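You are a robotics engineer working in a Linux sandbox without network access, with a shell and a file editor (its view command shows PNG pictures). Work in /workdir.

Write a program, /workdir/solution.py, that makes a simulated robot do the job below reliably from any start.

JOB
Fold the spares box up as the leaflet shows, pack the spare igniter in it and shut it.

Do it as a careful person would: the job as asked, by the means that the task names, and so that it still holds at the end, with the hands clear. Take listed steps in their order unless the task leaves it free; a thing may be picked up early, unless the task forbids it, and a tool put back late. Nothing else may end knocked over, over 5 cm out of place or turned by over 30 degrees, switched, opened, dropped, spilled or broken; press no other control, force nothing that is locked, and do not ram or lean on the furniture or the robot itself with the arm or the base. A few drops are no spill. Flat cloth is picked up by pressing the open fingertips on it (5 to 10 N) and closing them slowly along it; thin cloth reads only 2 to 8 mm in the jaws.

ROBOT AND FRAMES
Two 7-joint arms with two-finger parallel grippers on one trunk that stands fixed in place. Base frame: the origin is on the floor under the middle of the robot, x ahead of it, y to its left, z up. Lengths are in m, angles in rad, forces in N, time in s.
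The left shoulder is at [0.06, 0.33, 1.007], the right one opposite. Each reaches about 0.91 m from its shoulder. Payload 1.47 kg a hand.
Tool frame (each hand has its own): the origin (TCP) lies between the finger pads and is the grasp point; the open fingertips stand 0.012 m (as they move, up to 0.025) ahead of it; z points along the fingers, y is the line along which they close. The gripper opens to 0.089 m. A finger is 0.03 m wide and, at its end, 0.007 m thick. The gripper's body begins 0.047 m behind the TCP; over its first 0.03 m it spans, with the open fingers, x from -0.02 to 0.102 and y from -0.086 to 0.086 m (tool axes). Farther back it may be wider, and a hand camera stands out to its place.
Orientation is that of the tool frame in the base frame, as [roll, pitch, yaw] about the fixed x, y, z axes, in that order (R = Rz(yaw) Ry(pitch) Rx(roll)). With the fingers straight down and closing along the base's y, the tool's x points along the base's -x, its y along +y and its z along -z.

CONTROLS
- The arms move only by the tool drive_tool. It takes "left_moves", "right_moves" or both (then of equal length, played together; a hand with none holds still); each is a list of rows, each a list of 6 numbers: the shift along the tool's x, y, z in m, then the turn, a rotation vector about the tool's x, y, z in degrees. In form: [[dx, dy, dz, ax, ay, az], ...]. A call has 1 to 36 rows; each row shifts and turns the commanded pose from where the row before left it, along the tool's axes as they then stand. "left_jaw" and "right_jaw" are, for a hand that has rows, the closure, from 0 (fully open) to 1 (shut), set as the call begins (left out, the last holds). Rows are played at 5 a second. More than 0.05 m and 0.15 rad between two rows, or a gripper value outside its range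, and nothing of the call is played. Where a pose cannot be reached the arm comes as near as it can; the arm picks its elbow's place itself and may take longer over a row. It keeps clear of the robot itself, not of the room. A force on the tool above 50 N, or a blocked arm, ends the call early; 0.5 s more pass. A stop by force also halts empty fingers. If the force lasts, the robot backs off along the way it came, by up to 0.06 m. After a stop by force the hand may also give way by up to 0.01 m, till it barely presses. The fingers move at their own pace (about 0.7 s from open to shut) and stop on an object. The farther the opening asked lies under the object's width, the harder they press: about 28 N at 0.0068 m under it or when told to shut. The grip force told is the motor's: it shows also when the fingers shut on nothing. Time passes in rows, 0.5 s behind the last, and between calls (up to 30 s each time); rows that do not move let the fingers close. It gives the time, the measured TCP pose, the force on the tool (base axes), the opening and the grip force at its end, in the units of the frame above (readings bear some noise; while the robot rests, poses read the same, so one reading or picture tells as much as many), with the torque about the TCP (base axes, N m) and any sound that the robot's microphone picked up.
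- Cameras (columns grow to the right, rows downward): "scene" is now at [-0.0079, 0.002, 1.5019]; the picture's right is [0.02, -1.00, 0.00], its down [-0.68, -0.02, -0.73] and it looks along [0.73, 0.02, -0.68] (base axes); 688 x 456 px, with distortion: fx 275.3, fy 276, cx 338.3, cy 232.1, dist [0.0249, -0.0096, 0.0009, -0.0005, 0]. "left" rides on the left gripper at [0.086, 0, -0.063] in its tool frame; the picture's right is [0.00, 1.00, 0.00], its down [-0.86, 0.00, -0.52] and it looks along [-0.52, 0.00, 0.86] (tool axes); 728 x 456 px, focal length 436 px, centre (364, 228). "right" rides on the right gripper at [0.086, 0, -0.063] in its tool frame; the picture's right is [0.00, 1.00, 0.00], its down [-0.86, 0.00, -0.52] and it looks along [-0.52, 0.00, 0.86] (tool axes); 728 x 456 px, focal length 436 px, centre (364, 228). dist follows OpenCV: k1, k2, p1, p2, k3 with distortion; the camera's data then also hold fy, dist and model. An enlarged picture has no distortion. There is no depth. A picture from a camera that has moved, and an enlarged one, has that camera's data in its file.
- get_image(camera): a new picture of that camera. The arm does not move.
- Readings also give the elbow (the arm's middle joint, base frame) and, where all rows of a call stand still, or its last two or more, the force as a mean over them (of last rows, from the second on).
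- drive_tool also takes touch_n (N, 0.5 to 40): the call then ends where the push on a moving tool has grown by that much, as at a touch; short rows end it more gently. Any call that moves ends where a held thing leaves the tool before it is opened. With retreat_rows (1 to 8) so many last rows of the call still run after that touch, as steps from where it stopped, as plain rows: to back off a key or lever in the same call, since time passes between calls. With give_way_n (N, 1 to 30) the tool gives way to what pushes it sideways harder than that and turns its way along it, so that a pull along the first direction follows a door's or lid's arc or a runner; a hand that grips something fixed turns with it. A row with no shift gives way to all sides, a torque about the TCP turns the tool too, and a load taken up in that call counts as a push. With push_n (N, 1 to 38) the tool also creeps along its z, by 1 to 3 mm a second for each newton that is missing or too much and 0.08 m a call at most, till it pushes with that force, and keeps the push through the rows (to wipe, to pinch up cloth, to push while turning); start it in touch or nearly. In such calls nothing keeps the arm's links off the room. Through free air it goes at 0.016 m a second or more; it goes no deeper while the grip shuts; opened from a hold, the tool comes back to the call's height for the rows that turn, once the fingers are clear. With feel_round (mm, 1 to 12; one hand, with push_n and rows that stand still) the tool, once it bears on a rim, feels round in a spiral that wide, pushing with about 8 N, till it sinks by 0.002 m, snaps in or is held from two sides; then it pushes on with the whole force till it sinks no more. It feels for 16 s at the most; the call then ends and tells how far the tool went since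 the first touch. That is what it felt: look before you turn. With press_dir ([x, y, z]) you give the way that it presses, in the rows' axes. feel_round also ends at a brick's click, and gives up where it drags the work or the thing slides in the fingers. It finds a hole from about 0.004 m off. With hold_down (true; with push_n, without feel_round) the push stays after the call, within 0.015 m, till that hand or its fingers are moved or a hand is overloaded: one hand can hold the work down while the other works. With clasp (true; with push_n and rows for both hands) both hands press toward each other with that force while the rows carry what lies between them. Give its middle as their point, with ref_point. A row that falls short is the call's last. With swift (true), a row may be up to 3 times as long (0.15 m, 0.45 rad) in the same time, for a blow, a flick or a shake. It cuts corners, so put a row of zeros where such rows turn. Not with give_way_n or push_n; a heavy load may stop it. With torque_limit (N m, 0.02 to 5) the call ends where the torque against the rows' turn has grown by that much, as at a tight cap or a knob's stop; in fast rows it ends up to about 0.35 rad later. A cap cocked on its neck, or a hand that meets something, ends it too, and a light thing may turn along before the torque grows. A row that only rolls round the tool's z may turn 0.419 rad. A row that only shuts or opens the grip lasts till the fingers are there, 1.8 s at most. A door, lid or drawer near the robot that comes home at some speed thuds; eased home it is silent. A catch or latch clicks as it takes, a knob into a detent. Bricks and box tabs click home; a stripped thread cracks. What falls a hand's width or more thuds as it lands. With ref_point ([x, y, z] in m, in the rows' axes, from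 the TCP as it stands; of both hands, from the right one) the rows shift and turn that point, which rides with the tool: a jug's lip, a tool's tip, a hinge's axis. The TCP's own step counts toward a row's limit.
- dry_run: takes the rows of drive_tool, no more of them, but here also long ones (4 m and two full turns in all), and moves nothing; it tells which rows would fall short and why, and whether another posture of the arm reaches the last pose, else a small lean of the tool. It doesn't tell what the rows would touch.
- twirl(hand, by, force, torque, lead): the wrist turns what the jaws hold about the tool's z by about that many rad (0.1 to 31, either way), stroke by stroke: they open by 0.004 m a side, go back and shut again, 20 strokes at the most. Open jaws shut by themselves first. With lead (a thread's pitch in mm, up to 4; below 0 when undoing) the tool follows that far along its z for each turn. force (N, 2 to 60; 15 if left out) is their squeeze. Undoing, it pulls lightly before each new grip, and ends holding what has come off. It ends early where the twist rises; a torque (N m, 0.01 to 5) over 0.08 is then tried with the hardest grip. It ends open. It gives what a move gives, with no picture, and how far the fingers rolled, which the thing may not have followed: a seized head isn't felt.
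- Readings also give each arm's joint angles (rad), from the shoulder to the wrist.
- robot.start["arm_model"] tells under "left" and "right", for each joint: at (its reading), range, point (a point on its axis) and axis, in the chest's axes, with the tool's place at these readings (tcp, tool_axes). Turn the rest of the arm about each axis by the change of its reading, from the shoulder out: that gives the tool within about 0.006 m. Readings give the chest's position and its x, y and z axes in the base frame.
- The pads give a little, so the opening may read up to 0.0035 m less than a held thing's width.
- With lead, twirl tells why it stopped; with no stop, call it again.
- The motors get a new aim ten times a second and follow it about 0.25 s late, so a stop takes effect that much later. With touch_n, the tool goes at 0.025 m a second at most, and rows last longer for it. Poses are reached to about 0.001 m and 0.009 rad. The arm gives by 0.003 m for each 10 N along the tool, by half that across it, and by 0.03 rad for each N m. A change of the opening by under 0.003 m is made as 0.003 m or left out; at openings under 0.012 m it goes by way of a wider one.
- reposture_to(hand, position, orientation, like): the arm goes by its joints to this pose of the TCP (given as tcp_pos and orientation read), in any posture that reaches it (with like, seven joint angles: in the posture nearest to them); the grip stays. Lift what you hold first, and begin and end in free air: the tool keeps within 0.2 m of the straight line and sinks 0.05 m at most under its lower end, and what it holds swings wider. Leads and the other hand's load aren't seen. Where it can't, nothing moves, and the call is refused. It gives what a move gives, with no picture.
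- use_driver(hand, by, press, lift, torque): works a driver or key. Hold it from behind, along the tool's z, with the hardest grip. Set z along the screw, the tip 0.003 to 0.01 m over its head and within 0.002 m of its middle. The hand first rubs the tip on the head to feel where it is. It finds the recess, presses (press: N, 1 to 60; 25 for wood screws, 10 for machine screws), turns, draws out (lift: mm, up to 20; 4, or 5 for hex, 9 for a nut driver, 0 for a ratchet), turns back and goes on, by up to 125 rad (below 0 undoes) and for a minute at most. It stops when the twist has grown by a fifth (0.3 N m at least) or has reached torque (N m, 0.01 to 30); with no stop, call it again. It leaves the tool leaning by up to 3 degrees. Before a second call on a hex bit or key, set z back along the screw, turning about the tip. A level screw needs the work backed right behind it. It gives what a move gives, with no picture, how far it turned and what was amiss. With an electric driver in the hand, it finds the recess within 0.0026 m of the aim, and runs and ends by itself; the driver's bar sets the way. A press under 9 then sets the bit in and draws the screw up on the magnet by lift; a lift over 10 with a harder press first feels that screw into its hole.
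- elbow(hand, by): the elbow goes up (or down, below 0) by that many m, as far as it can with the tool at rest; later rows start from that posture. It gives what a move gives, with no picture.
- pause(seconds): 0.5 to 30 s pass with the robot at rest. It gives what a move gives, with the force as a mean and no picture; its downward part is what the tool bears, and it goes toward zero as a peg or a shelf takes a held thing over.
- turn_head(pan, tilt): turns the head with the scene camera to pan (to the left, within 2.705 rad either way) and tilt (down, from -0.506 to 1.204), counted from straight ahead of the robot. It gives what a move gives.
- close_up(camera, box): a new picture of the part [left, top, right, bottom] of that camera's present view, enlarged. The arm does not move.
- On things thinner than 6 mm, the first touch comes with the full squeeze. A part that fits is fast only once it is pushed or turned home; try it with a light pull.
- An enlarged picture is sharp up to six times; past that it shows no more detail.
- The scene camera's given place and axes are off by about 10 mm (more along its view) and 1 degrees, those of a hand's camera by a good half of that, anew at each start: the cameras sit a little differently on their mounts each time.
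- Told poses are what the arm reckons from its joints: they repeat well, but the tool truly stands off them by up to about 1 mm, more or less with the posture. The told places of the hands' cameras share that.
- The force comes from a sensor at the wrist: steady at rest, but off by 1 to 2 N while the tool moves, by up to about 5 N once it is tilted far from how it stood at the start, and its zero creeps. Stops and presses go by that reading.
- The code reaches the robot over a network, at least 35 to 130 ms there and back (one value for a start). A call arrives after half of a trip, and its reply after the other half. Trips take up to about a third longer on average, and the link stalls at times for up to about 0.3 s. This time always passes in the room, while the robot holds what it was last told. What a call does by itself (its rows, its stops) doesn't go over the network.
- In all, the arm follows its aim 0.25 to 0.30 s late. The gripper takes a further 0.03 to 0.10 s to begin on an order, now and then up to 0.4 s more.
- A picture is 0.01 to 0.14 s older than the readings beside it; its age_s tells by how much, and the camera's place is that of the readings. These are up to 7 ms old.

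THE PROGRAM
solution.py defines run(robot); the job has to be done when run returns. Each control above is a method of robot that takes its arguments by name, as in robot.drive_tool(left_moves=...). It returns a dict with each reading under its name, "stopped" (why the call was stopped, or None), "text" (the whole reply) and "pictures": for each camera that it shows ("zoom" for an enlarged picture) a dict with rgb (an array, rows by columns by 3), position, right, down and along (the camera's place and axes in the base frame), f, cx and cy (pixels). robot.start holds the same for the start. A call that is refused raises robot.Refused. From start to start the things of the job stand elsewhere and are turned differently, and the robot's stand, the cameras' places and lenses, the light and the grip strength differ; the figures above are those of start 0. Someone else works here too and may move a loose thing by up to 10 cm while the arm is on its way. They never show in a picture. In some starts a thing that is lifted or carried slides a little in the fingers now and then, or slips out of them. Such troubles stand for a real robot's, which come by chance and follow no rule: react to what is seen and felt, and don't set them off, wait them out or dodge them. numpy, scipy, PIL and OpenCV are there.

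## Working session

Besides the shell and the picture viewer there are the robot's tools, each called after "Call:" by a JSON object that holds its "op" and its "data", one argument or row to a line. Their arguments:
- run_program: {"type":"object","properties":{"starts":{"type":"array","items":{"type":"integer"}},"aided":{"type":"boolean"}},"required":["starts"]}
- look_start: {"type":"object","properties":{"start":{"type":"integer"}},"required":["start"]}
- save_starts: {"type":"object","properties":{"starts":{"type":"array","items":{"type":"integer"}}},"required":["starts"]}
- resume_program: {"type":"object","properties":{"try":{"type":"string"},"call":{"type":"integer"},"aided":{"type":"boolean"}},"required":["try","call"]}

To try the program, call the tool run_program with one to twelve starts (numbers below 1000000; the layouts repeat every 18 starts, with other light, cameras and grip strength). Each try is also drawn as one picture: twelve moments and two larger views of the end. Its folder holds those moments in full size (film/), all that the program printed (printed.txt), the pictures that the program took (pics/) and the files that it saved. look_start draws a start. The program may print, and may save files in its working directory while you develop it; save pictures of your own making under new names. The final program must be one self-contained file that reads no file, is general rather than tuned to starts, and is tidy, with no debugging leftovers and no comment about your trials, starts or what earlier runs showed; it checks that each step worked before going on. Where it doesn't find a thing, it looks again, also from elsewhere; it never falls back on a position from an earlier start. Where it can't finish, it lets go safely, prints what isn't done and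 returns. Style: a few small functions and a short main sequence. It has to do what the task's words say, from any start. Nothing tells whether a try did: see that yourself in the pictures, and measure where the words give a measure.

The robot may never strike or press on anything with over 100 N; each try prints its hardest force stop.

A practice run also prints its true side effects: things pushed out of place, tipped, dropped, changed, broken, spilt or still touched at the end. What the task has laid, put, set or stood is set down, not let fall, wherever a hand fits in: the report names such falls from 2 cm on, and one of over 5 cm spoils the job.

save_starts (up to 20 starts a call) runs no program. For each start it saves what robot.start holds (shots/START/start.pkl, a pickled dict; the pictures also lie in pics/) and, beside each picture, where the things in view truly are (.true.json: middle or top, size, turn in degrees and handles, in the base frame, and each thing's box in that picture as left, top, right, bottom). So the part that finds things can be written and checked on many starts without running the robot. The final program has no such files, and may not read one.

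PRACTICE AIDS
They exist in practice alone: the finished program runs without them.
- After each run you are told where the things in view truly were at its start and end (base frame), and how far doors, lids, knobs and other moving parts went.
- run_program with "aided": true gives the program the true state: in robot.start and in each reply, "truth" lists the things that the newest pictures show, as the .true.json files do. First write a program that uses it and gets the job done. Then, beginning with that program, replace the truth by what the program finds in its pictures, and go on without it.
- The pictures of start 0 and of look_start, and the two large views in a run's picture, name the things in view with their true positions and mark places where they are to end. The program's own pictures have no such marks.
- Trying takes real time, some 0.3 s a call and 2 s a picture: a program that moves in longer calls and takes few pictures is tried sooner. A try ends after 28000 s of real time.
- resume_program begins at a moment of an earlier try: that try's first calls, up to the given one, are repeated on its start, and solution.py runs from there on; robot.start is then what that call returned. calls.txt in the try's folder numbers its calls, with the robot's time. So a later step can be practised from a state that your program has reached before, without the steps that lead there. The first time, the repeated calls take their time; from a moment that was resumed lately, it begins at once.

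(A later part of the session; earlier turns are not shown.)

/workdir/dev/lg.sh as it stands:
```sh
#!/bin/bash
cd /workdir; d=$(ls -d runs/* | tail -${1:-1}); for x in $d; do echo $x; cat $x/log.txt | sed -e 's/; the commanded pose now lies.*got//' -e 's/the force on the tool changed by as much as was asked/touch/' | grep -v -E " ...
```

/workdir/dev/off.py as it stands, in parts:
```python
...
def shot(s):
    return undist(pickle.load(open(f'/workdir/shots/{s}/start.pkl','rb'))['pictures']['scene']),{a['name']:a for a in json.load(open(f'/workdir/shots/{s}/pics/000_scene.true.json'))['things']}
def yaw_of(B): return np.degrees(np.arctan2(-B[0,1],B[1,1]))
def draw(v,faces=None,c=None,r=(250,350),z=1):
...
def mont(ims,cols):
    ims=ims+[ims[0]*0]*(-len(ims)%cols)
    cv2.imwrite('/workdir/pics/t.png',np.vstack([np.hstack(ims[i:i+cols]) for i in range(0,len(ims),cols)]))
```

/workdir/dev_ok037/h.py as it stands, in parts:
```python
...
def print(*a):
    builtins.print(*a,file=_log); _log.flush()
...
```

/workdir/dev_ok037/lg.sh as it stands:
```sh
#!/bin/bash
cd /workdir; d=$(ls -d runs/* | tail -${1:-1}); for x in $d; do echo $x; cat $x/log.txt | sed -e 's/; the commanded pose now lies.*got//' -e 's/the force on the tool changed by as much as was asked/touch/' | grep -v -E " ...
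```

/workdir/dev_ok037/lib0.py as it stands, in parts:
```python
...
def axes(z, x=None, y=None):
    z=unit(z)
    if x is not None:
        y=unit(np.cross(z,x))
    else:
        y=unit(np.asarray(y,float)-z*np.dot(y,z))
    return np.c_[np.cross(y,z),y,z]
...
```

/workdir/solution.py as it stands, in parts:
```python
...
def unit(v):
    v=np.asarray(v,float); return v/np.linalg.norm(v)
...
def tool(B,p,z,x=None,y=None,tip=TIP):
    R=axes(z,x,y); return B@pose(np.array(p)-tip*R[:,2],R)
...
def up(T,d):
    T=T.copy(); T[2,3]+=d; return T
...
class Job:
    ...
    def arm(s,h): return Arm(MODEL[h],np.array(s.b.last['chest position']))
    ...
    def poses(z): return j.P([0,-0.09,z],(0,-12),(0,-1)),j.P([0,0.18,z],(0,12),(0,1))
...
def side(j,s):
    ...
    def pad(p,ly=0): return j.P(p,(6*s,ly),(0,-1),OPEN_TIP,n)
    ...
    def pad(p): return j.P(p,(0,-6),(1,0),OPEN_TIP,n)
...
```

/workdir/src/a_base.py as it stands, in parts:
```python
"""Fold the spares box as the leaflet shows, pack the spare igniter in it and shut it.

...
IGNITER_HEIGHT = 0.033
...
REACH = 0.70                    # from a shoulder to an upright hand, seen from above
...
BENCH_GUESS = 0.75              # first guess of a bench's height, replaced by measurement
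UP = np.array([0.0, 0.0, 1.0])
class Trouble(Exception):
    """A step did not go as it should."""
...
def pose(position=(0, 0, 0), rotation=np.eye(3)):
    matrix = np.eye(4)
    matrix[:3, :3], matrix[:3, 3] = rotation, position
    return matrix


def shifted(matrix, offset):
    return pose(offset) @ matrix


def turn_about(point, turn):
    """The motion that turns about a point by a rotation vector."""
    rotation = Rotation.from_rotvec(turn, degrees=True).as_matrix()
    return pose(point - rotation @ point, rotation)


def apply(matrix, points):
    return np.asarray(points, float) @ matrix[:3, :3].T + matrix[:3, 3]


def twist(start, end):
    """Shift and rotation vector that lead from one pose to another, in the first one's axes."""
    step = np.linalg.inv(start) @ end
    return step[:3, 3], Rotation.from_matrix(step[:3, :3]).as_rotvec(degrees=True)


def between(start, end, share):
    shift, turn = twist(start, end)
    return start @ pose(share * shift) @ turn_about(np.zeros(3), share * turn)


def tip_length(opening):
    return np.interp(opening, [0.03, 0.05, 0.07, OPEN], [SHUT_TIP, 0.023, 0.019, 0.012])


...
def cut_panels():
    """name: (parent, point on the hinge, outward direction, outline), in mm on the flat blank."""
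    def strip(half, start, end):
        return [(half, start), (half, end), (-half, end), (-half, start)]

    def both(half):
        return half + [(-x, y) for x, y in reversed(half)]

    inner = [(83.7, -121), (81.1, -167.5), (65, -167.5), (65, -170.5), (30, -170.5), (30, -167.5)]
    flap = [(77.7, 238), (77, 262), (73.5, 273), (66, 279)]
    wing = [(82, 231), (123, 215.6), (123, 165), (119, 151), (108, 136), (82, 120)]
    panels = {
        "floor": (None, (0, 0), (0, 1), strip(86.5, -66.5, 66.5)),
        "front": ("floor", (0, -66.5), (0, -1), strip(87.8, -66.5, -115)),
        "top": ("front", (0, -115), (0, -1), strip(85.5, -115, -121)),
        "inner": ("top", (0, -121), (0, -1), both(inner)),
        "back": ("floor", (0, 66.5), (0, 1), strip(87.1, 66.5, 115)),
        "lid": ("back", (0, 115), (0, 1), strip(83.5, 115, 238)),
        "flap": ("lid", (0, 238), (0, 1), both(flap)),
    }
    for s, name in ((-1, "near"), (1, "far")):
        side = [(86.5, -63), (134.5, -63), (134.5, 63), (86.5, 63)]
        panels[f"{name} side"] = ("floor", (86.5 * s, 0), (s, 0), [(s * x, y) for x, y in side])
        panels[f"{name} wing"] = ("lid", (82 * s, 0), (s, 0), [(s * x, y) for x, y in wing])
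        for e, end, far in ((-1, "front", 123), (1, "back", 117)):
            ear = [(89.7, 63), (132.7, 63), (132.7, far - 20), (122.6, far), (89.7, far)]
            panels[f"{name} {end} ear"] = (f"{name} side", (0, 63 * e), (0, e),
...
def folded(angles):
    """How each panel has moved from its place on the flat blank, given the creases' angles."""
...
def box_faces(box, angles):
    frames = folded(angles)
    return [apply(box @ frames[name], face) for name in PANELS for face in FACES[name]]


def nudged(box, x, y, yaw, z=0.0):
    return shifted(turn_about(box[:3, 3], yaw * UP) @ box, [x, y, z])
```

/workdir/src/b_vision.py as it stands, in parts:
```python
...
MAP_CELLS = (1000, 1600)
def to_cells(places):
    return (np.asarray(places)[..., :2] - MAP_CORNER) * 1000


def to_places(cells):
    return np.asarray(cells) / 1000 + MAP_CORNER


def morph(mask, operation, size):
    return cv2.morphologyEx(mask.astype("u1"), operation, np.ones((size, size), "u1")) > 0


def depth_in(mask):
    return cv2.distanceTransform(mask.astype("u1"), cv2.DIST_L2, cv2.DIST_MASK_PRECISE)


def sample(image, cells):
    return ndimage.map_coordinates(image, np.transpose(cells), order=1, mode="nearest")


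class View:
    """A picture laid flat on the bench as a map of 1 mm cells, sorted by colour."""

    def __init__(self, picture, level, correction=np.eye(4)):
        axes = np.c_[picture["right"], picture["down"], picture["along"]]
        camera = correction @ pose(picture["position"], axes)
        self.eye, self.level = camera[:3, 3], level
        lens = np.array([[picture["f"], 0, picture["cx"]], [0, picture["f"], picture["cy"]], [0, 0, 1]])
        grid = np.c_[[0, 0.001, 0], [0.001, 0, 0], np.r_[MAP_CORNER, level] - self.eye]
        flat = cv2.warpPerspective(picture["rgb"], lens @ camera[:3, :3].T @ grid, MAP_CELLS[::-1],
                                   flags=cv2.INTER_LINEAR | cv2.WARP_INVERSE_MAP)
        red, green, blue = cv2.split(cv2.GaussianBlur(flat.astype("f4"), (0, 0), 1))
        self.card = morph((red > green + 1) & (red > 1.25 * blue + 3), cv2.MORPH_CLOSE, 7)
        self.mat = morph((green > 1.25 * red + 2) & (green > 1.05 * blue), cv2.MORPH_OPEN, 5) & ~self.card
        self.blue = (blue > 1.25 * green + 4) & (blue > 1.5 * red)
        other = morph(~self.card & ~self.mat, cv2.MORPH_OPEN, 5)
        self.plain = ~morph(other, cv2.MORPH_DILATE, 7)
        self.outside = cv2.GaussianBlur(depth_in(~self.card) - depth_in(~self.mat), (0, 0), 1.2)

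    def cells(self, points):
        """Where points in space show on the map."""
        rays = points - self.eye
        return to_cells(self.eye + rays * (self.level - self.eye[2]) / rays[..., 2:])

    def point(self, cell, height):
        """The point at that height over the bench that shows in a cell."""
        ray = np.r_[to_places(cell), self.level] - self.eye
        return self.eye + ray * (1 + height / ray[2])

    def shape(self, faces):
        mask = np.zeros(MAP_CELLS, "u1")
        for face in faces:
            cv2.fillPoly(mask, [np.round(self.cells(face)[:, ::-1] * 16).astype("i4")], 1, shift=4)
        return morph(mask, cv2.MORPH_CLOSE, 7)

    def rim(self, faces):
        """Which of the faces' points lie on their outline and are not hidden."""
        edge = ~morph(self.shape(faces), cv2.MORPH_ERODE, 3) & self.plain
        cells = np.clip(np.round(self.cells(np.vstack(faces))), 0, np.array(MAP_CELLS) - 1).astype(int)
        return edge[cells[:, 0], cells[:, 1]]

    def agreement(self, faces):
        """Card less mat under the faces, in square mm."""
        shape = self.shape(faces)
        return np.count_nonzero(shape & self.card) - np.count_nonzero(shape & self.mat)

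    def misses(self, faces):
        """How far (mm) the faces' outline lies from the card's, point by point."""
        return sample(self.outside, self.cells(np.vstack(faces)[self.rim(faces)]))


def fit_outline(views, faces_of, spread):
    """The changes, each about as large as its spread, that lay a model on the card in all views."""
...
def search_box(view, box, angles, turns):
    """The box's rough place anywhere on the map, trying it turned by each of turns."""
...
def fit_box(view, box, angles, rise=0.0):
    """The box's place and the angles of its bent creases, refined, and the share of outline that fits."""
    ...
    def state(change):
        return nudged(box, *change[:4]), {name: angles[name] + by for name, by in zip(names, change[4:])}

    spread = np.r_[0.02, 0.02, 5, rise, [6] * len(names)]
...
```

View /workdir/pics/t.png

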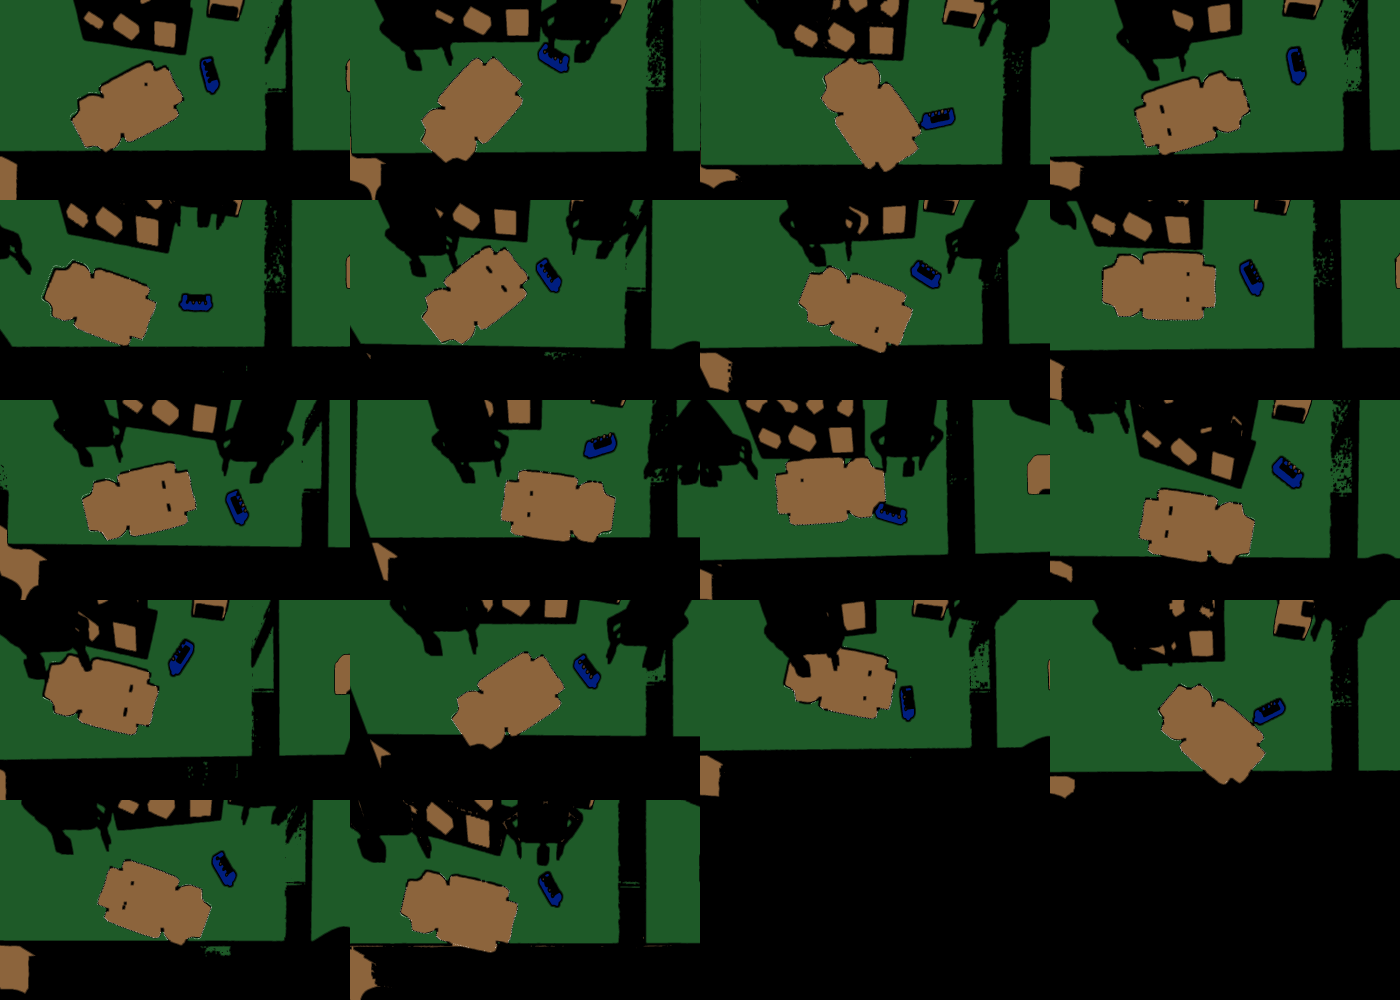

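```bash
cd /workdir && cat >> src/b_vision.py <<'E'


def slip(camera, change):
    """The small motion (shift, then turn) given in a camera's own axes."""
    return camera @ turn_about(np.zeros(3), change[3:]) @ pose(change[:3]) @ np.linalg.inv(camera)


def camera_of(picture):
    return pose(picture["position"], np.c_[picture["right"], picture["down"], picture["along"]])


def align_cameras(hand_pictures, scene_picture, box, angles):
    """The box's true place and the scene camera's correction.

    The hand's camera has seen the box from opposite sides, which cancels the error of its mount.
    """
    level = box[2, 3]
    views = [View(picture, level) for picture in hand_pictures]
    start = search_box(views[0], box, angles, [0])

    def faces_of(change):
        return [box_faces(slip(camera_of(picture), change[4:]) @ nudged(start, *change[:4]), angles)
                for picture in hand_pictures]

    true_box = nudged(start, *fit_outline(views, faces_of, np.r_[0.03, 0.03, 5, 0.05, [0.004] * 3, [0.5] * 3])[:4])
    guess, camera = box @ np.linalg.inv(true_box), camera_of(scene_picture)
    change = fit_outline([View(scene_picture, level)], lambda change: [box_faces(slip(camera, change) @ box, angles)],
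                         np.r_[[0.02] * 3, [1.5] * 3])
    return true_box, np.linalg.inv(slip(camera, change) @ guess)
E
cat > dev/t6.py <<'E'
exec(open('dev/off.py').read())
Bt,views=pickle.load(open('runs/017_start8/views.pkl','rb'))
p,t=shot(8); v=View(p,BENCH_GUESS); B=search_box(v,pose([0.55,0,BENCH_GUESS]),{},range(0,360,4)); B,a,q=fit_box(v,B,{},0.05)
for idx in([1,2,4],[1,2,5],[1,2,4,5],[1,5],[0,1,2,3,4,5]):
    t0=time.time(); T,C=align_cameras([views[i][0] for i in idx],p,B,{})
    print(idx,(T[:3,3]-Bt[:3,3])*1000,'%.2f'%(yaw_of(T)-yaw_of(Bt)),(C@camera_of(p)-camera_of(p))[:3,3]*1000,Rotation.from_matrix(C[:3,:3]).as_rotvec(degrees=True),'%.1f'%(time.time()-t0))
ims=[]
for i in (1,5):
    p=views[i][0]; v=View(p,T[2,3]); 
    ch=fit_outline([v],lambda c:[box_faces(slip(camera_of(p),c)@T,{})],np.r_[[0.02]*3,[1.5]*3]); F=box_faces(slip(camera_of(p),ch)@T,{})
    im=draw(v,F,c=to_cells(T[:3,3]+[0,0.05,0]),r=(190,270),z=1)
    P=np.vstack(box_faces(np.eye(4),{}))[v.rim(F)]*1000; m=v.misses(F); print('rms',np.median(np.abs(m)),np.mean(np.clip(m,-2,2)),len(m))
    im2=np.zeros_like(im)
    for a,b in zip(P,m):
        col=(0,0,255) if b>0.8 else (255,150,0) if b<-0.8 else (200,200,200)
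        cv2.circle(im2,(int(320-a[1]),int(190-a[0])),int(1+min(abs(b),4)),col,-1)
    ims+=[im,im2]
mont(ims,2)
E
python3 dev/t6.py
```

```text
[1, 2, 4] [-0.4 -0.2 -9.1] -0.08 [-6.1  3.5 -1.8] [ 0.2 -0.   0.7] 0.8
[1, 2, 5] [-0.2 -0.2 -9.4] -0.11 [-6.   3.9 -2.1] [ 0.2 -0.   0.7] 0.8
[1, 2, 4, 5] [-0.3 -0.3 -9.1] -0.03 [-5.9  2.9 -1.9] [ 0.2 -0.   0.8] 0.8
[1, 5] [ 0.  -0.1 -9.4] 0.04 [-5.5  2.3 -2.1] [ 0.2 -0.   0.8] 0.4
[0, 1, 2, 3, 4, 5] [-0.2 -0.  -9.4] -0.01 [-5.8  3.  -2.1] [ 0.2 -0.   0.8] 1.3
rms 0.7141963 0.20128709 98
rms 0.24614021 0.0056820447 101
```

View /workdir/pics/t.png

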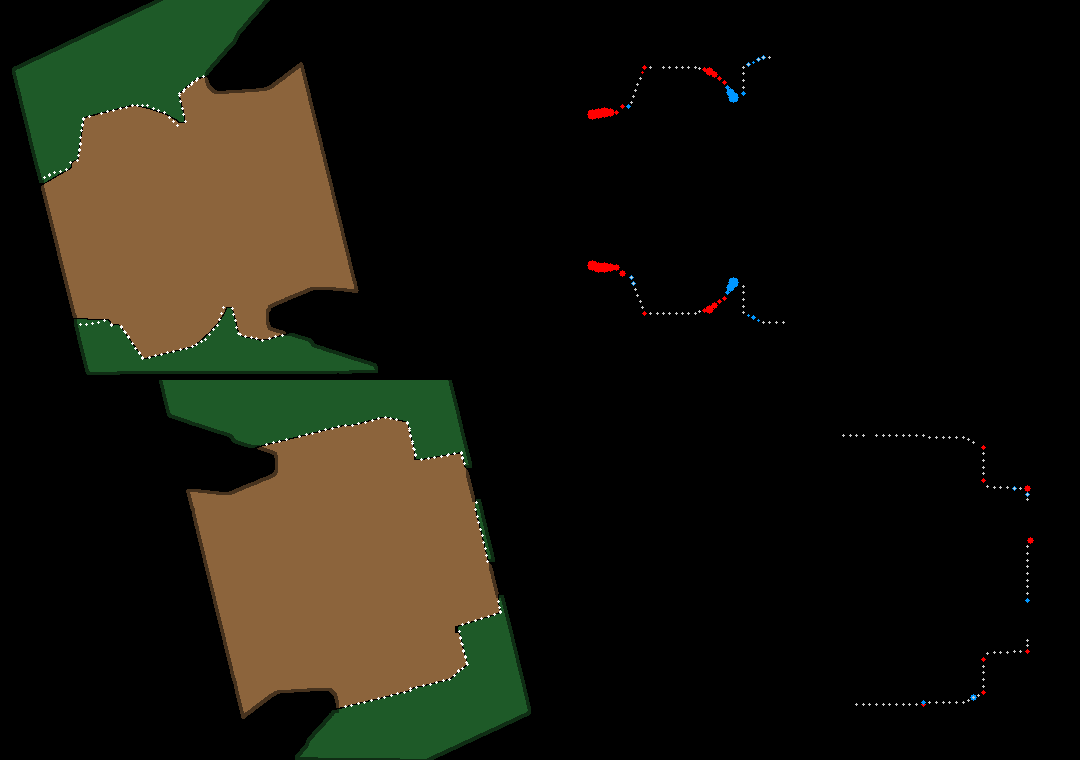

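```bash
cd /workdir && cat > dev/t7.py <<'E'
exec(open('dev/off.py').read())
Bt,views=pickle.load(open('runs/017_start8/views.pkl','rb'))
for i in (4,0):
    p=views[i][0]; v=View(p,0.743); T=search_box(v,Bt,{},[0])
    ch=fit_outline([v],lambda c:[box_faces(slip(camera_of(p),c)@T,{})],np.r_[[0.02]*3,[1.5]*3]); B=slip(camera_of(p),ch)@T
    print('view',i)
    for Y in [119,122,125,130,135,140,145,150,155,160,165,170,200,214,218,222,226,230,234,237,240,245,250,255,260,265,270,274,277]:
        o=[]
        for s in(-1,1):
            X=np.arange(40,140,0.1); c=v.cells(apply(B,np.c_[s*X,0*X+Y,0*X+3]/1000)); f=sample(v.outside,c); k=np.argmax(f>0)
            o.append('%.1f'%X[k] if sample(v.plain.astype('f4'),c[k:k+1])[0]>0.9 else '-')
        print(Y,*o,end=' | ')
    for X in(-55,-30,0,30,55):
        Y=np.arange(260,300,0.1); c=v.cells(apply(B,np.c_[0*Y+X,Y,0*Y+3]/1000)); f=sample(v.outside,c); k=np.argmax(f>0); print('end',X,'%.1f'%Y[k],sample(v.plain.astype('f4'),c[k:k+1]),end=' ')
    print()
E
python3 dev/t7.py
```

```text
view 4
119 94.8 96.0 | 122 94.3 95.1 | 125 96.9 96.5 | 130 102.2 101.8 | 135 106.6 106.3 | 140 110.0 109.8 | 145 113.5 113.0 | 150 116.3 116.2 | 155 118.7 118.7 | 160 121.3 121.2 | 165 123.2 123.1 | 170 123.4 123.3 | 200 123.5 123.3 | 214 - - | 218 - - | 222 106.5 - | 226 96.4 96.9 | 230 86.4 86.4 | 234 84.2 83.6 | 237 82.8 82.6 | 240 78.2 77.9 | 245 76.2 76.2 | 250 75.0 74.8 | 255 73.8 73.6 | 260 72.2 72.0 | 265 70.3 70.5 | 270 69.1 69.1 | 274 68.1 67.9 | 277 66.4 66.5 | end -55 278.4 [1.] end -30 278.5 [1.] end 0 278.5 [1.] end 30 278.8 [1.] end 55 278.6 [1.] 
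view 0
119 96.4 96.2 | 122 95.0 95.7 | 125 95.9 96.9 | 130 101.5 101.6 | 135 106.1 106.1 | 140 109.2 109.6 | 145 113.0 112.7 | 150 116.0 115.8 | 155 118.3 118.3 | 160 120.9 120.8 | 165 123.0 122.7 | 170 123.4 123.0 | 200 - 122.9 | 214 - 122.4 | 218 - 116.5 | 222 - 106.6 | 226 - 96.4 | 230 88.3 87.1 | 234 84.5 83.6 | 237 83.5 82.3 | 240 78.8 77.6 | 245 76.5 75.7 | 250 75.3 74.5 | 255 73.8 73.0 | 260 72.3 71.5 | 265 70.8 70.0 | 270 69.3 68.7 | 274 68.2 67.4 | 277 66.8 66.1 | end -55 278.9 [1.] end -30 278.9 [1.] end 0 278.8 [1.] end 30 278.8 [1.] end 55 278.9 [1.] 
```

```bash
cd /workdir && python3 - <<'E'
import re
s=open('src/a_base.py').read()
s=s.replace("    flap = [(77.7, 238), (77, 262), (73.5, 273), (66, 279)]\n","")
s=s.replace("both(flap)","both([(77.7, 238), (66.3, 279)])")
s=s.replace("wing = [(82, 231), (123, 215.6), (123, 165), (119, 151), (108, 136), (82, 120)]","wing = [(82, 231.5), (123, 215.6), (123, 165), (116, 150), (106.2, 135), (96.5, 125), (82, 117)]")
open('src/a_base.py','w').write(s)
s=open('src/b_vision.py').read()
s=s.replace('''def camera_of(picture):
    return pose(picture["position"], np.c_[picture["right"], picture["down"], picture["along"]])


''','')
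s=s.replace('''class View:''','''def camera_of(picture):
    return pose(picture["position"], np.c_[picture["right"], picture["down"], picture["along"]])


class View:''')
s=s.replace('''        axes = np.c_[picture["right"], picture["down"], picture["along"]]
        camera = correction @ pose(picture["position"], axes)
''','''        camera = correction @ camera_of(picture)
''')
s+='''

def igniter_cells(view):
    """The cells that the igniter covers: the hull of the blue patch nearest to it in size."""
    outlines = cv2.findContours(morph(view.blue, cv2.MORPH_CLOSE, 15).astype("u1"),
                                cv2.RETR_EXTERNAL, cv2.CHAIN_APPROX_SIMPLE)[0]
    hulls = [cv2.convexHull(outline) for outline in outlines]
    hulls = [hull for hull in hulls if 95 < max(cv2.minAreaRect(hull)[1]) < 175 and cv2.contourArea(hull) > 3000]
    return min(hulls, key=lambda hull: abs(cv2.contourArea(hull) - 7000), default=None)


def igniter_in(view):
    """The igniter's place on the bench, its x axis along its length, or None."""
    hull = igniter_cells(view)
    if hull is None:
        return None
    corners = cv2.boxPoints(cv2.minAreaRect(hull))[:, ::-1]
    dx, dy = max(corners[1] - corners[0], corners[2] - corners[1], key=np.linalg.norm)
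    middle = view.point(corners.mean(axis=0), IGNITER_HEIGHT / 2)
    return pose([*middle[:2], view.level], Rotation.from_euler("z", np.arctan2(dy, dx)).as_matrix())


class Bench:
    """The bench's front edge and the free room on it."""

    def __init__(self, view, box):
        free = (view.mat | view.card).astype("u1")
        hull = igniter_cells(view)
        if hull is not None:
            free |= morph(cv2.fillConvexPoly(np.zeros_like(free), hull, 1), cv2.MORPH_DILATE, 21)
        parts = ndimage.label(morph(morph(free, cv2.MORPH_CLOSE, 11), cv2.MORPH_OPEN, 75))[0]
        top = parts == parts[tuple(to_cells(box[:3, 3]).astype(int))]
        columns = np.flatnonzero(top.any(axis=0))[::10]
        x, y = to_places(np.c_[top[:, columns].argmax(axis=0), columns]).T
        self.slope, self.front = stats.siegelslopes(x, y)
        self.distance = (depth_in(top) - depth_in(~top)) / 1000
        self.view = view

    def room(self, places):
        return sample(self.distance, to_cells(places))

    def stand(self, y, mirrored):
        """The box square to the front edge at y, with its near side hanging over that edge."""
        square = turn_about(np.zeros(3), -np.degrees(np.arctan(self.slope)) * UP)
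        place = pose([self.front + self.slope * y, y, self.view.level]) @ square @ pose([0.105, 0, 0])
        return place @ np.diag([1, -1 if mirrored else 1, 1, 1])
'''
open('src/b_vision.py','w').write(s)
E
cat > src/c_plan.py <<'E'


# ---------------------------------------------------------------- choosing places

def spare_reach(side, places):
    """How much reach the left (1) or right (-1) arm has left at these places."""
    return REACH - np.linalg.norm(np.asarray(places)[..., :2] - [0.06, 0.33 * side], axis=-1)


def choose_stand(bench, box):
    """Where to fold the box: both arms reach it and the hands have room on all sides."""
    mirrored = box[1, 1] < 0
    fore_side = 1 if mirrored else -1
    swept = [[0, -0.21, 0], [0, 0.25, 0], [0.15, -0.12, 0], [0.2, -0.015, 0], [0.25, 0.05, 0], [0.14, 0.25, 0]]

    def merit(stand):
        room = bench.room(apply(stand, swept))
        reach = np.r_[spare_reach(fore_side, apply(stand, [[0.13, -0.014, 0]])),
                      spare_reach(-fore_side, apply(stand, [[0.13, 0.1, 0], [0, -0.064, 0]]))]
        return (np.minimum(room, 0.04).sum() + np.minimum(reach, 0.04).sum() + 5 * np.minimum(reach, 0.01).sum()
                - 0.02 * abs(stand[1, 3] - box[1, 3]))

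    return max((bench.stand(y, mirrored) for y in np.arange(-0.3, 0.3, 0.005)), key=merit)


def choose_spot(bench, near, sides, boxes, stand=None):
    """A free spot for the igniter near a place, within reach of the arms on the given sides.

    It is clear of the blank at each of boxes and, given a stand, beyond the room
    that the fore hand needs there.
    """
    spots = np.mgrid[0.2:0.9:0.01, -0.7:0.7:0.01, :1].reshape(3, -1).T
    taken = np.any([bench.view.shape(box_faces(box, {})) for box in boxes], axis=0)
    from_blank = depth_in(~taken) / 1000
    margins = [spare_reach(side, spots) for side in sides]
    for end in (spots + [0.045, 0, 0], spots - [0.045, 0, 0]):
        margins += [bench.room(end) - 0.035, sample(from_blank, to_cells(end)) - 0.035]
    margins.append(bench.room(spots + [0.11, 0, 0]) - 0.02)
    if stand is not None:
        x, y, _ = apply(np.linalg.inv(stand), spots).T
        margins.append(np.maximum(-0.27 - y, np.minimum(x - 0.24, -0.15 - y)))
    merit = np.minimum(np.min(margins, axis=0), 0.025) - 0.03 * np.linalg.norm(spots[:, :2] - near[:2], axis=1)
    return np.r_[spots[merit.argmax(), :2], bench.view.level]
E
cat > dev/t8.py <<'E'
exec(open('dev/off.py').read()); ims=[]
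for s in range(18):
    p,t=shot(s); v=View(p,BENCH_GUESS)
    B=search_box(v,pose([0.55,0,BENCH_GUESS]),{},range(0,360,4)); B,a,q=fit_box(v,B,{},0.05); b=t['spares box']
    Bt=nudged(pose(np.r_[b['centre'][:2],0.74]),0,0,b['yaw']); v=View(p,0.74,Bt@np.linalg.inv(B)); B=Bt
    if B[1,1]<0: B=B@np.diag([-1,1,1,1])
    I=igniter_in(v); g=t['spare igniter']; be=Bench(v,B); S=choose_stand(be,B); m=B[1,1]<0
    boxes=[between(B,S,u) for u in np.linspace(0,1,6)]
    spot=choose_spot(be,I[:3,3],[1 if m else -1],boxes,S); mid=choose_spot(be,I[:3,3],[1,-1],[B])
    print(s,(I[:2,3]-g['centre'][:2])*1000,'%.0f'%((yaw_of(I)-g['yaw']+90)%180-90),np.array(cv2.minAreaRect(igniter_cells(v))[1]),'edge %.3f %.1f'%(be.front,np.degrees(be.slope)),'stand',S[:2,3]*100,'spot',spot[:2]*100,mid[:2]*100 if m else '')
    im=np.zeros(MAP_CELLS+(3,),'u1'); im[be.distance>0]=(40,90,30); im[v.card]=(60,100,140); im[v.blue]=(255,60,0)
    for f in box_faces(S,{}): cv2.polylines(im,[to_cells(f)[:,::-1].astype('i4')],True,(255,255,255),2)
    for q in [spot]+[mid]*int(m): c=to_cells(q).astype(int); cv2.rectangle(im,(c[1]-22,c[0]-66),(c[1]+22,c[0]+66),(0,255,255),4)
    c=to_cells(apply(S,[0.28,0.05,0])).astype(int); cv2.circle(im,(c[1],c[0]),10,(0,0,255),-1)
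    im=cv2.resize(im[100:850,200:1500][::-1,::-1],None,fx=0.25,fy=0.25,interpolation=cv2.INTER_AREA); cv2.putText(im,str(s),(3,15),0,0.5,(255,255,255),1); ims.append(im)
mont(ims,4)
E
python3 dev/t8.py
```

```text
0 [-5.  -1.9] 2 [139.7  51.6] edge 0.374 -0.7 stand [47.8  4.6] spot [ 67. -25.] 
1 [-6.7 -3.8] 1 [133.5  66.6] edge 0.321 0.3 stand [42.7 11.9] spot [ 54. -18.] 
2 [-0.9  4.9] 0 [ 58.3 132.4] edge 0.273 -0.5 stand [37.8 -0.4] spot [ 44. -30.] 
3 [-10.2  -2.8] 2 [141.7  55.4] edge 0.322 0.4 stand [42.8 14.4] spot [65. 44.] [ 50. -18.]
4 [-2.4 -3.7] -0 [129.2  62.2] edge 0.372 0.2 stand [47.7  5. ] spot [ 54. -25.] 
5 [-8.6 -5.9] 1 [136.9  58.3] edge 0.371 0.3 stand [47.6  5.4] spot [ 59. -25.] 
6 [-2.6 -1.3] 1 [129.2  62.2] edge 0.374 -0.2 stand [47.9  0.5] spot [ 52. -29.] 
7 [-7.6 -1.8] 0 [136.9  55.1] edge 0.373 0.0 stand [47.8  5. ] spot [ 64. -25.] 
8 [-6.3 -3.6] 1 [135.7  57.2] edge 0.372 -0.2 stand [47.7  5. ] spot [ 50. -25.] 
9 [-7.6  3. ] -1 [ 63.1 135.2] edge 0.425 0.3 stand [53.   4.4] spot [59. 34.] [53. 16.]
10 [-2.3 -1.9] 0 [130.9  61. ] edge 0.322 0.0 stand [42.7 15. ] spot [45. 46.] [ 47. -10.]
11 [ 0.8 -4.6] 0 [133.1  66.8] edge 0.323 -0.3 stand [ 42.9 -10.9] spot [60. 41.] [ 52. -16.]
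12 [-2.6  0.2] -1 [ 55.2 145.1] edge 0.321 -0.1 stand [42.6 11.5] spot [ 70. -12.] 
13 [-5.1 -3. ] 2 [133.8  61.3] edge 0.424 -0.1 stand [52.9 -4.5] spot [ 56. -34.] 
14 [-12.6   0.3] 0 [125.6  47.5] edge 0.372 0.0 stand [47.7  5. ] spot [ 54. -25.] 
15 [-3.9  5.2] -1 [ 55.5 133.3] edge 0.274 -0.5 stand [37.9  0.1] spot [ 50. -30.] 
16 [-5.4 -5.1] -1 [138.2  59.3] edge 0.370 0.0 stand [47.5 11.5] spot [57. 41.] [ 47. -21.]
17 [-18.2   8.8] 23 [121.9  54.3] edge 0.366 -1.2 stand [47.   6.2] spot [ 56. -24.] 
```

View /workdir/pics/t.png

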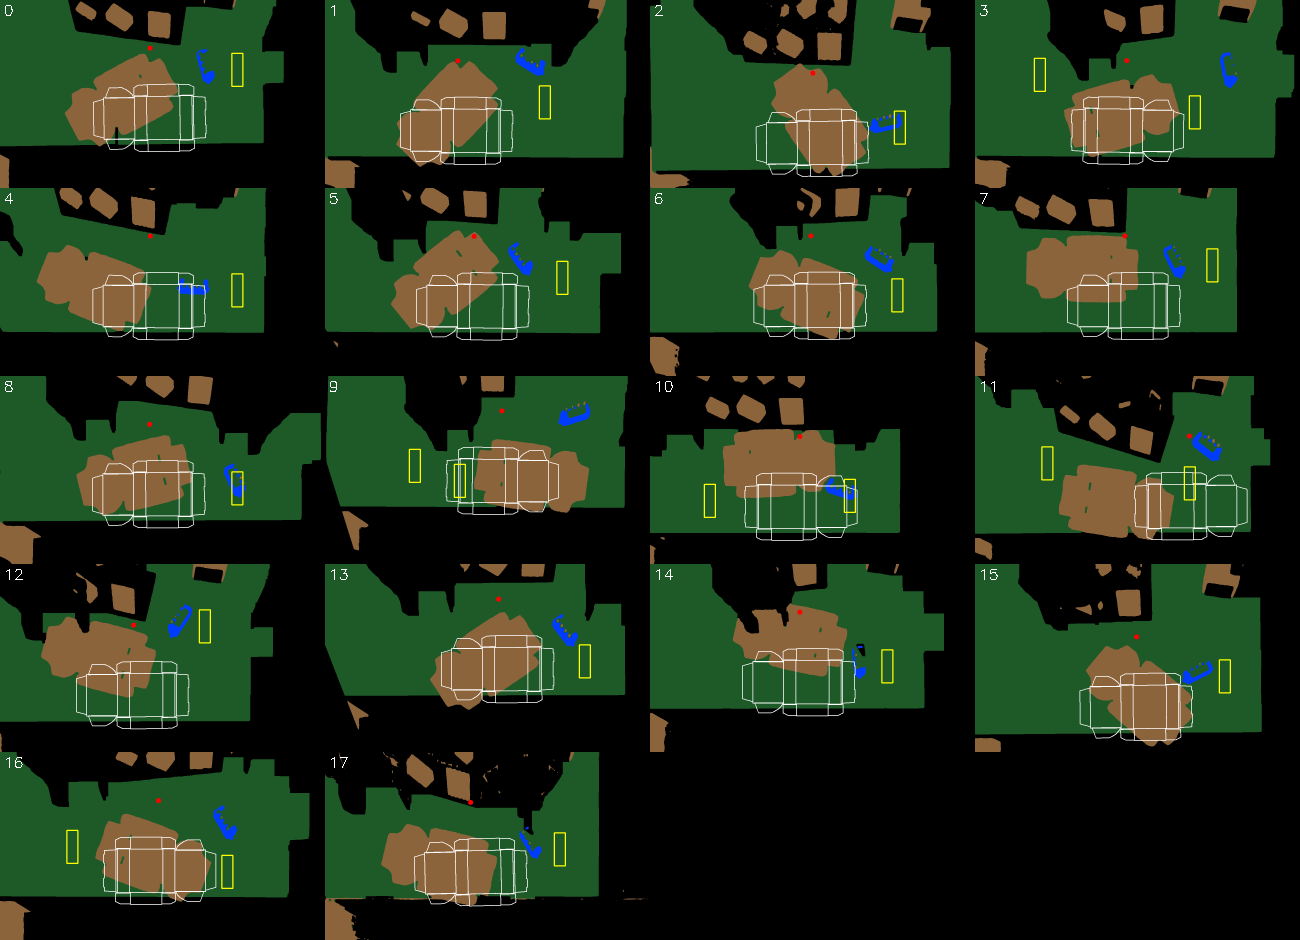

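```bash
cd /workdir && python3 - <<'E'
s=open('src/b_vision.py').read()
s=s.replace("(green > 1.25 * red + 2)","(green > 1.38 * red + 2)").replace("(blue > 1.25 * green + 4) & (blue > 1.5 * red)","(blue > 1.12 * green + 3) & (blue > 1.3 * red)").replace("cv2.MORPH_OPEN, 75","cv2.MORPH_OPEN, 25")
open('src/b_vision.py','w').write(s)
E
cat > src/d_robot.py <<'E'


# ---------------------------------------------------------------- the robot

class Hand:
    """One arm. Its poses and forces are in the box frame, all but measured() and target."""

    def __init__(self, job, name, side):
        self.job, self.name, self.side = job, name, side
        self.target = self.measured()

    def told(self, key):
        return self.job.reading[f"{self.name}_{key}"]

    def measured(self):
        return pose(self.told("tcp_pos"), Rotation.from_euler("xyz", self.told("orientation")).as_matrix())

    def at(self):
        return self.job.to_box(self.measured())

    def aim(self):
        return self.job.to_box(self.target)

    def force(self):
        return self.job.box[:3, :3].T @ self.told("contact_force")

    def tip(self, side=(0, 0, 0)):
        """The middle between the fingertips or, given a side, the inner edge of the one there."""
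        hand, opening = self.at(), self.told("opening")
        return apply(hand, [0, opening / 2 * np.sign(hand[:3, 1] @ side), tip_length(opening)])

    def go(self, way, opening=None, **options):
        return self.job.go({self: way}, {} if opening is None else {self: opening}, **options)

    def shift(self, offset, **options):
        return self.go(shifted(self.aim(), offset), **options)

    def grip(self, opening):
        """Set the jaws and tell how far open they end up."""
        self.go(self.aim(), opening)
        if opening == 0:
            self.go(self.aim(), opening)
        return self.told("opening")

    def touch(self, depth=0.02):
        """Go down until the hand, or what it holds, meets something."""
        if not self.shift(-depth * UP, touch_n=2, step=0.002):
            raise Trouble(f"the {self.name} hand felt nothing under it")

    def bear(self, wanted, tries=5):
        """Creep until the work pushes back on the hand with the wanted force."""
        for _ in range(tries):
            excess = self.force() - wanted
            if np.linalg.norm(excess) < 2.5:
                break
            self.shift(np.clip(excess * [0.0003, 0.0003, 0.0004], -0.006, 0.006), step=0.003)

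    def over(self, work):
        """The waiting place for a working pose: high up and on the hand's own side of the box."""
        x, y, z = work[:3, 3]
        y = min(y, -0.09) if self is self.job.fore else max(y, 0.11)
        return pose([x, y, max(z, HOVER)], work[:3, :3])

    def home(self):
        return self.job.to_box(tool([0.36, 0.46 * self.side, self.job.box[2, 3] + 0.26]))

    def picture(self):
        return self.job.robot.get_image(camera=self.name)["pictures"][self.name]


def steeply(low, high):
    """A pose on the way between two others that makes the low end of the way steep."""
    return shifted(between(low, high, 0.3), 0.4 * (high[2, 3] - low[2, 3]) * UP)


def sweep(way, step, turn):
    """Poses through the ways of all hands in step, none more than step or turn from the last."""
    paths = [[poses[0]] for poses in way]
    for leg in range(1, max(map(len, way))):
        ends = [(path[-1], poses[min(leg, len(poses) - 1)]) for path, poses in zip(paths, way)]
        lengths = np.linalg.norm([twist(*pair) for pair in ends], axis=2) / [step, turn]
        count = max(1, int(np.ceil(lengths.max() - 1e-6)))
        for path, pair in zip(paths, ends):
            path += [between(*pair, k / count) for k in range(1, count + 1)]
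    return paths


class Job:
    """The robot, and what it knows of the box."""

    def __init__(self, robot):
        self.robot, self.reading = robot, robot.start
        self.left, self.right = self.hands = Hand(self, "left", 1), Hand(self, "right", -1)
        self.fore, self.aft = self.right, self.left
        self.box = self.stand = pose([0.55, 0, BENCH_GUESS])
        self.angles = {}
        self.scene = robot.start["pictures"]["scene"]
        self.correction = np.eye(4)
        self.clicks = 0

    def mirror(self):
        return np.diag([1, np.sign(np.linalg.det(self.box)), 1, 1])

    def to_base(self, hand_pose):
        return self.box @ hand_pose @ self.mirror()

    def to_box(self, hand_pose):
        return np.linalg.inv(self.box) @ hand_pose @ self.mirror()

    def call(self, control, **arguments):
        try:
            self.reading = getattr(self.robot, control)(**arguments)
        except self.robot.Refused as refusal:
            raise Trouble(f"{control} was refused: {refusal}") from refusal
        self.clicks += self.reading["text"].count("click")

    def wait(self, seconds):
        self.call("pause", seconds=seconds)

    def aim_where_hands_are(self):
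        for hand in self.hands:
            hand.target = hand.measured()

    def go(self, ways, openings=None, step=0.04, turn=7, **options):
        """Drive hands together, each through its poses. Tells whether the robot stopped early."""
        paths = sweep([[hand.target, *map(self.to_base, np.reshape(way, (-1, 4, 4)))]
                       for hand, way in ways.items()], step, turn)
        for hand, opening in (openings or {}).items():
            options[f"{hand.name}_jaw"] = 0.0 if opening >= OPEN else 1 - opening / 0.094
        for first in range(0, len(paths[0]) - 1, 36):
            for hand, path in zip(ways, paths):
                part = path[first:first + 37]
                options[f"{hand.name}_moves"] = [np.hstack(twist(a, b)).tolist() for a, b in zip(part, part[1:])]
                hand.target = part[-1]
            self.call("drive_tool", **options)
            stopped = self.reading["stopped"]
            if stopped:
                self.aim_where_hands_are()
                if "limit" in stopped or "block" in stopped:
                    raise Trouble(stopped)
                return True
        return False

    def leave(self, *hands):
        """Take hands up out of the work."""
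        self.go({hand: [steeply(hand.aim(), hand.over(hand.aim())), hand.over(hand.aim())]
                 for hand in hands or self.hands}, step=0.03)

    def go_home(self):
        self.go({hand: shifted(hand.aim(), max(0, 0.22 - hand.aim()[2, 3]) * UP) for hand in self.hands})
        self.go({hand: hand.home() for hand in self.hands})

    def arrive(self, poses, openings):
        """Bring hands to their working poses from above, following the box if it has been moved."""
        for _ in range(3):
            self.go({hand: hand.over(work) for hand, work in poses.items()}, openings)
            self.look()
            self.aim_where_hands_are()
            if all(np.linalg.norm(twist(hand.at(), hand.over(work))[0]) < 0.012 for hand, work in poses.items()):
                self.go({hand: [steeply(work, hand.aim()), work] for hand, work in poses.items()}, step=0.025)
                return
        raise Trouble("the hands did not get over the box")

    def close_up(self, middle, half):
        """An enlarged scene picture of the square of that half width round a point."""
        corners = middle + half * np.array([[1, 1, 0], [1, -1, 0], [-1, 1, 0], [-1, -1, 0]])
        rays = apply(np.linalg.inv(self.correction @ camera_of(self.scene)), corners)
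        pixels = self.scene["f"] * rays[:, :2] / rays[:, 2:] + [self.scene["cx"], self.scene["cy"]]
        pixels = np.clip(pixels, 0, self.scene["rgb"].shape[1::-1])
        frame = [int(edge) for edge in (*pixels.min(axis=0), *pixels.max(axis=0))]
        return self.robot.close_up(camera="scene", box=frame)["pictures"]["zoom"]

    def view(self, middle, half):
        return View(self.close_up(middle, half), self.box[2, 3], self.correction)

    def survey(self):
        return self.view(np.array([0.75, 0.05, self.box[2, 3]]), 0.5)

    def views(self, middle, half):
        """Ever more searching looks: close up, at the whole bench with the hands away, from the hands."""
        yield self.view(middle, half)
        yield self.survey()
        self.go_home()
        yield self.survey()
        for hand in self.hands:
            hand.go(self.to_box(tool([0.42, 0.18 * hand.side, self.box[2, 3] + 0.36], (-35, 0))), OPEN)
            picture = hand.picture()
            hand.go(hand.home())
            yield View(picture, self.box[2, 3])

    def look(self, *creases):
        """Find where the box stands now, and measure the angles of the named creases."""
        for view in self.views(apply(self.box, [0, 0.05, 0.03]), 0.26):
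            box, angles, share = locate_box(view, self.box, self.angles, creases)
            if share > 0.7:
                self.box = box
                self.angles.update({name: angles[name] for name in creases})
                return
        raise Trouble("the box is not to be seen")

    def find_igniter(self, near):
        for view in self.views(near, 0.2):
            igniter = igniter_in(view)
            if igniter is not None:
                return igniter
        raise Trouble("the igniter is not to be seen")
E
cat >> src/b_vision.py <<'E'


def measure_creases(view, box, angles, creases):
    """The angles at which the named creases cover the card best, staying near those expected."""
    found = dict(angles)
    for name in creases:
        found[name] = max(np.r_[0:140:10, angles[name]], key=lambda angle: (
            view.agreement(box_faces(box, {**found, name: angle})) - 8 * abs(angle - angles[name])))
    return found


def locate_box(view, box, angles, creases):
    """Like fit_box, but it measures the named creases afresh and finds a box that was moved."""
    for searching in (False, True):
        start = search_box(view, box, angles, range(-40, 41, 4)) if searching else box
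        fit = fit_box(view, start, angles)
        if creases:
            fit = fit_box(view, fit[0], measure_creases(view, fit[0], angles, creases))
        if fit[2] > 0.8:
            break
    return fit
E
python3 - <<'E'
s=open('/workdir/src/b_vision.py').read()
s=s.replace('''        return nudged(box, *change[:4]), {name: angles[name] + by for name, by in zip(names, change[4:])}
''','''        bent = {name: angles[name] + by for name, by in zip(names, change[4:])}
        return nudged(box, *change[:4]), {**angles, **bent}
''')
open('/workdir/src/b_vision.py','w').write(s)
E
cat > src/e_setup.py <<'E'


# ---------------------------------------------------------------- getting ready

def clear_the_view(job):
    """Take both arms aside into a posture that suits the work, and face the bench."""
    for hand in job.hands:
        home = hand.home()
        hand.go(pose(home[:3, 3], hand.aim()[:3, :3]), OPEN)
        home = job.to_base(home)
        job.call("reposture_to", hand=hand.name, position=home[:3, 3].tolist(),
                 orientation=Rotation.from_matrix(home[:3, :3]).as_euler("xyz").tolist(),
                 like=[0.0, 0.0, 0.0, 1.8, 0.0, 1.2, 0.0])
        job.aim_where_hands_are()
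    job.call("turn_head", pan=0.0, tilt=0.92)
    job.scene = job.robot.get_image(camera="scene")["pictures"]["scene"]


def find_blank(job):
    """Find the flat blank, and from the way it lies give the hands their roles."""
    for view in job.views(job.box[:3, 3] + [0.2, 0, 0], 0.5):
        box, _, share = fit_box(view, search_box(view, job.box, {}, range(0, 360, 4)), {}, rise=0.05)
        if share > 0.5:
            job.box = box @ np.diag([np.sign(box[0, 0]), 1, 1, 1])
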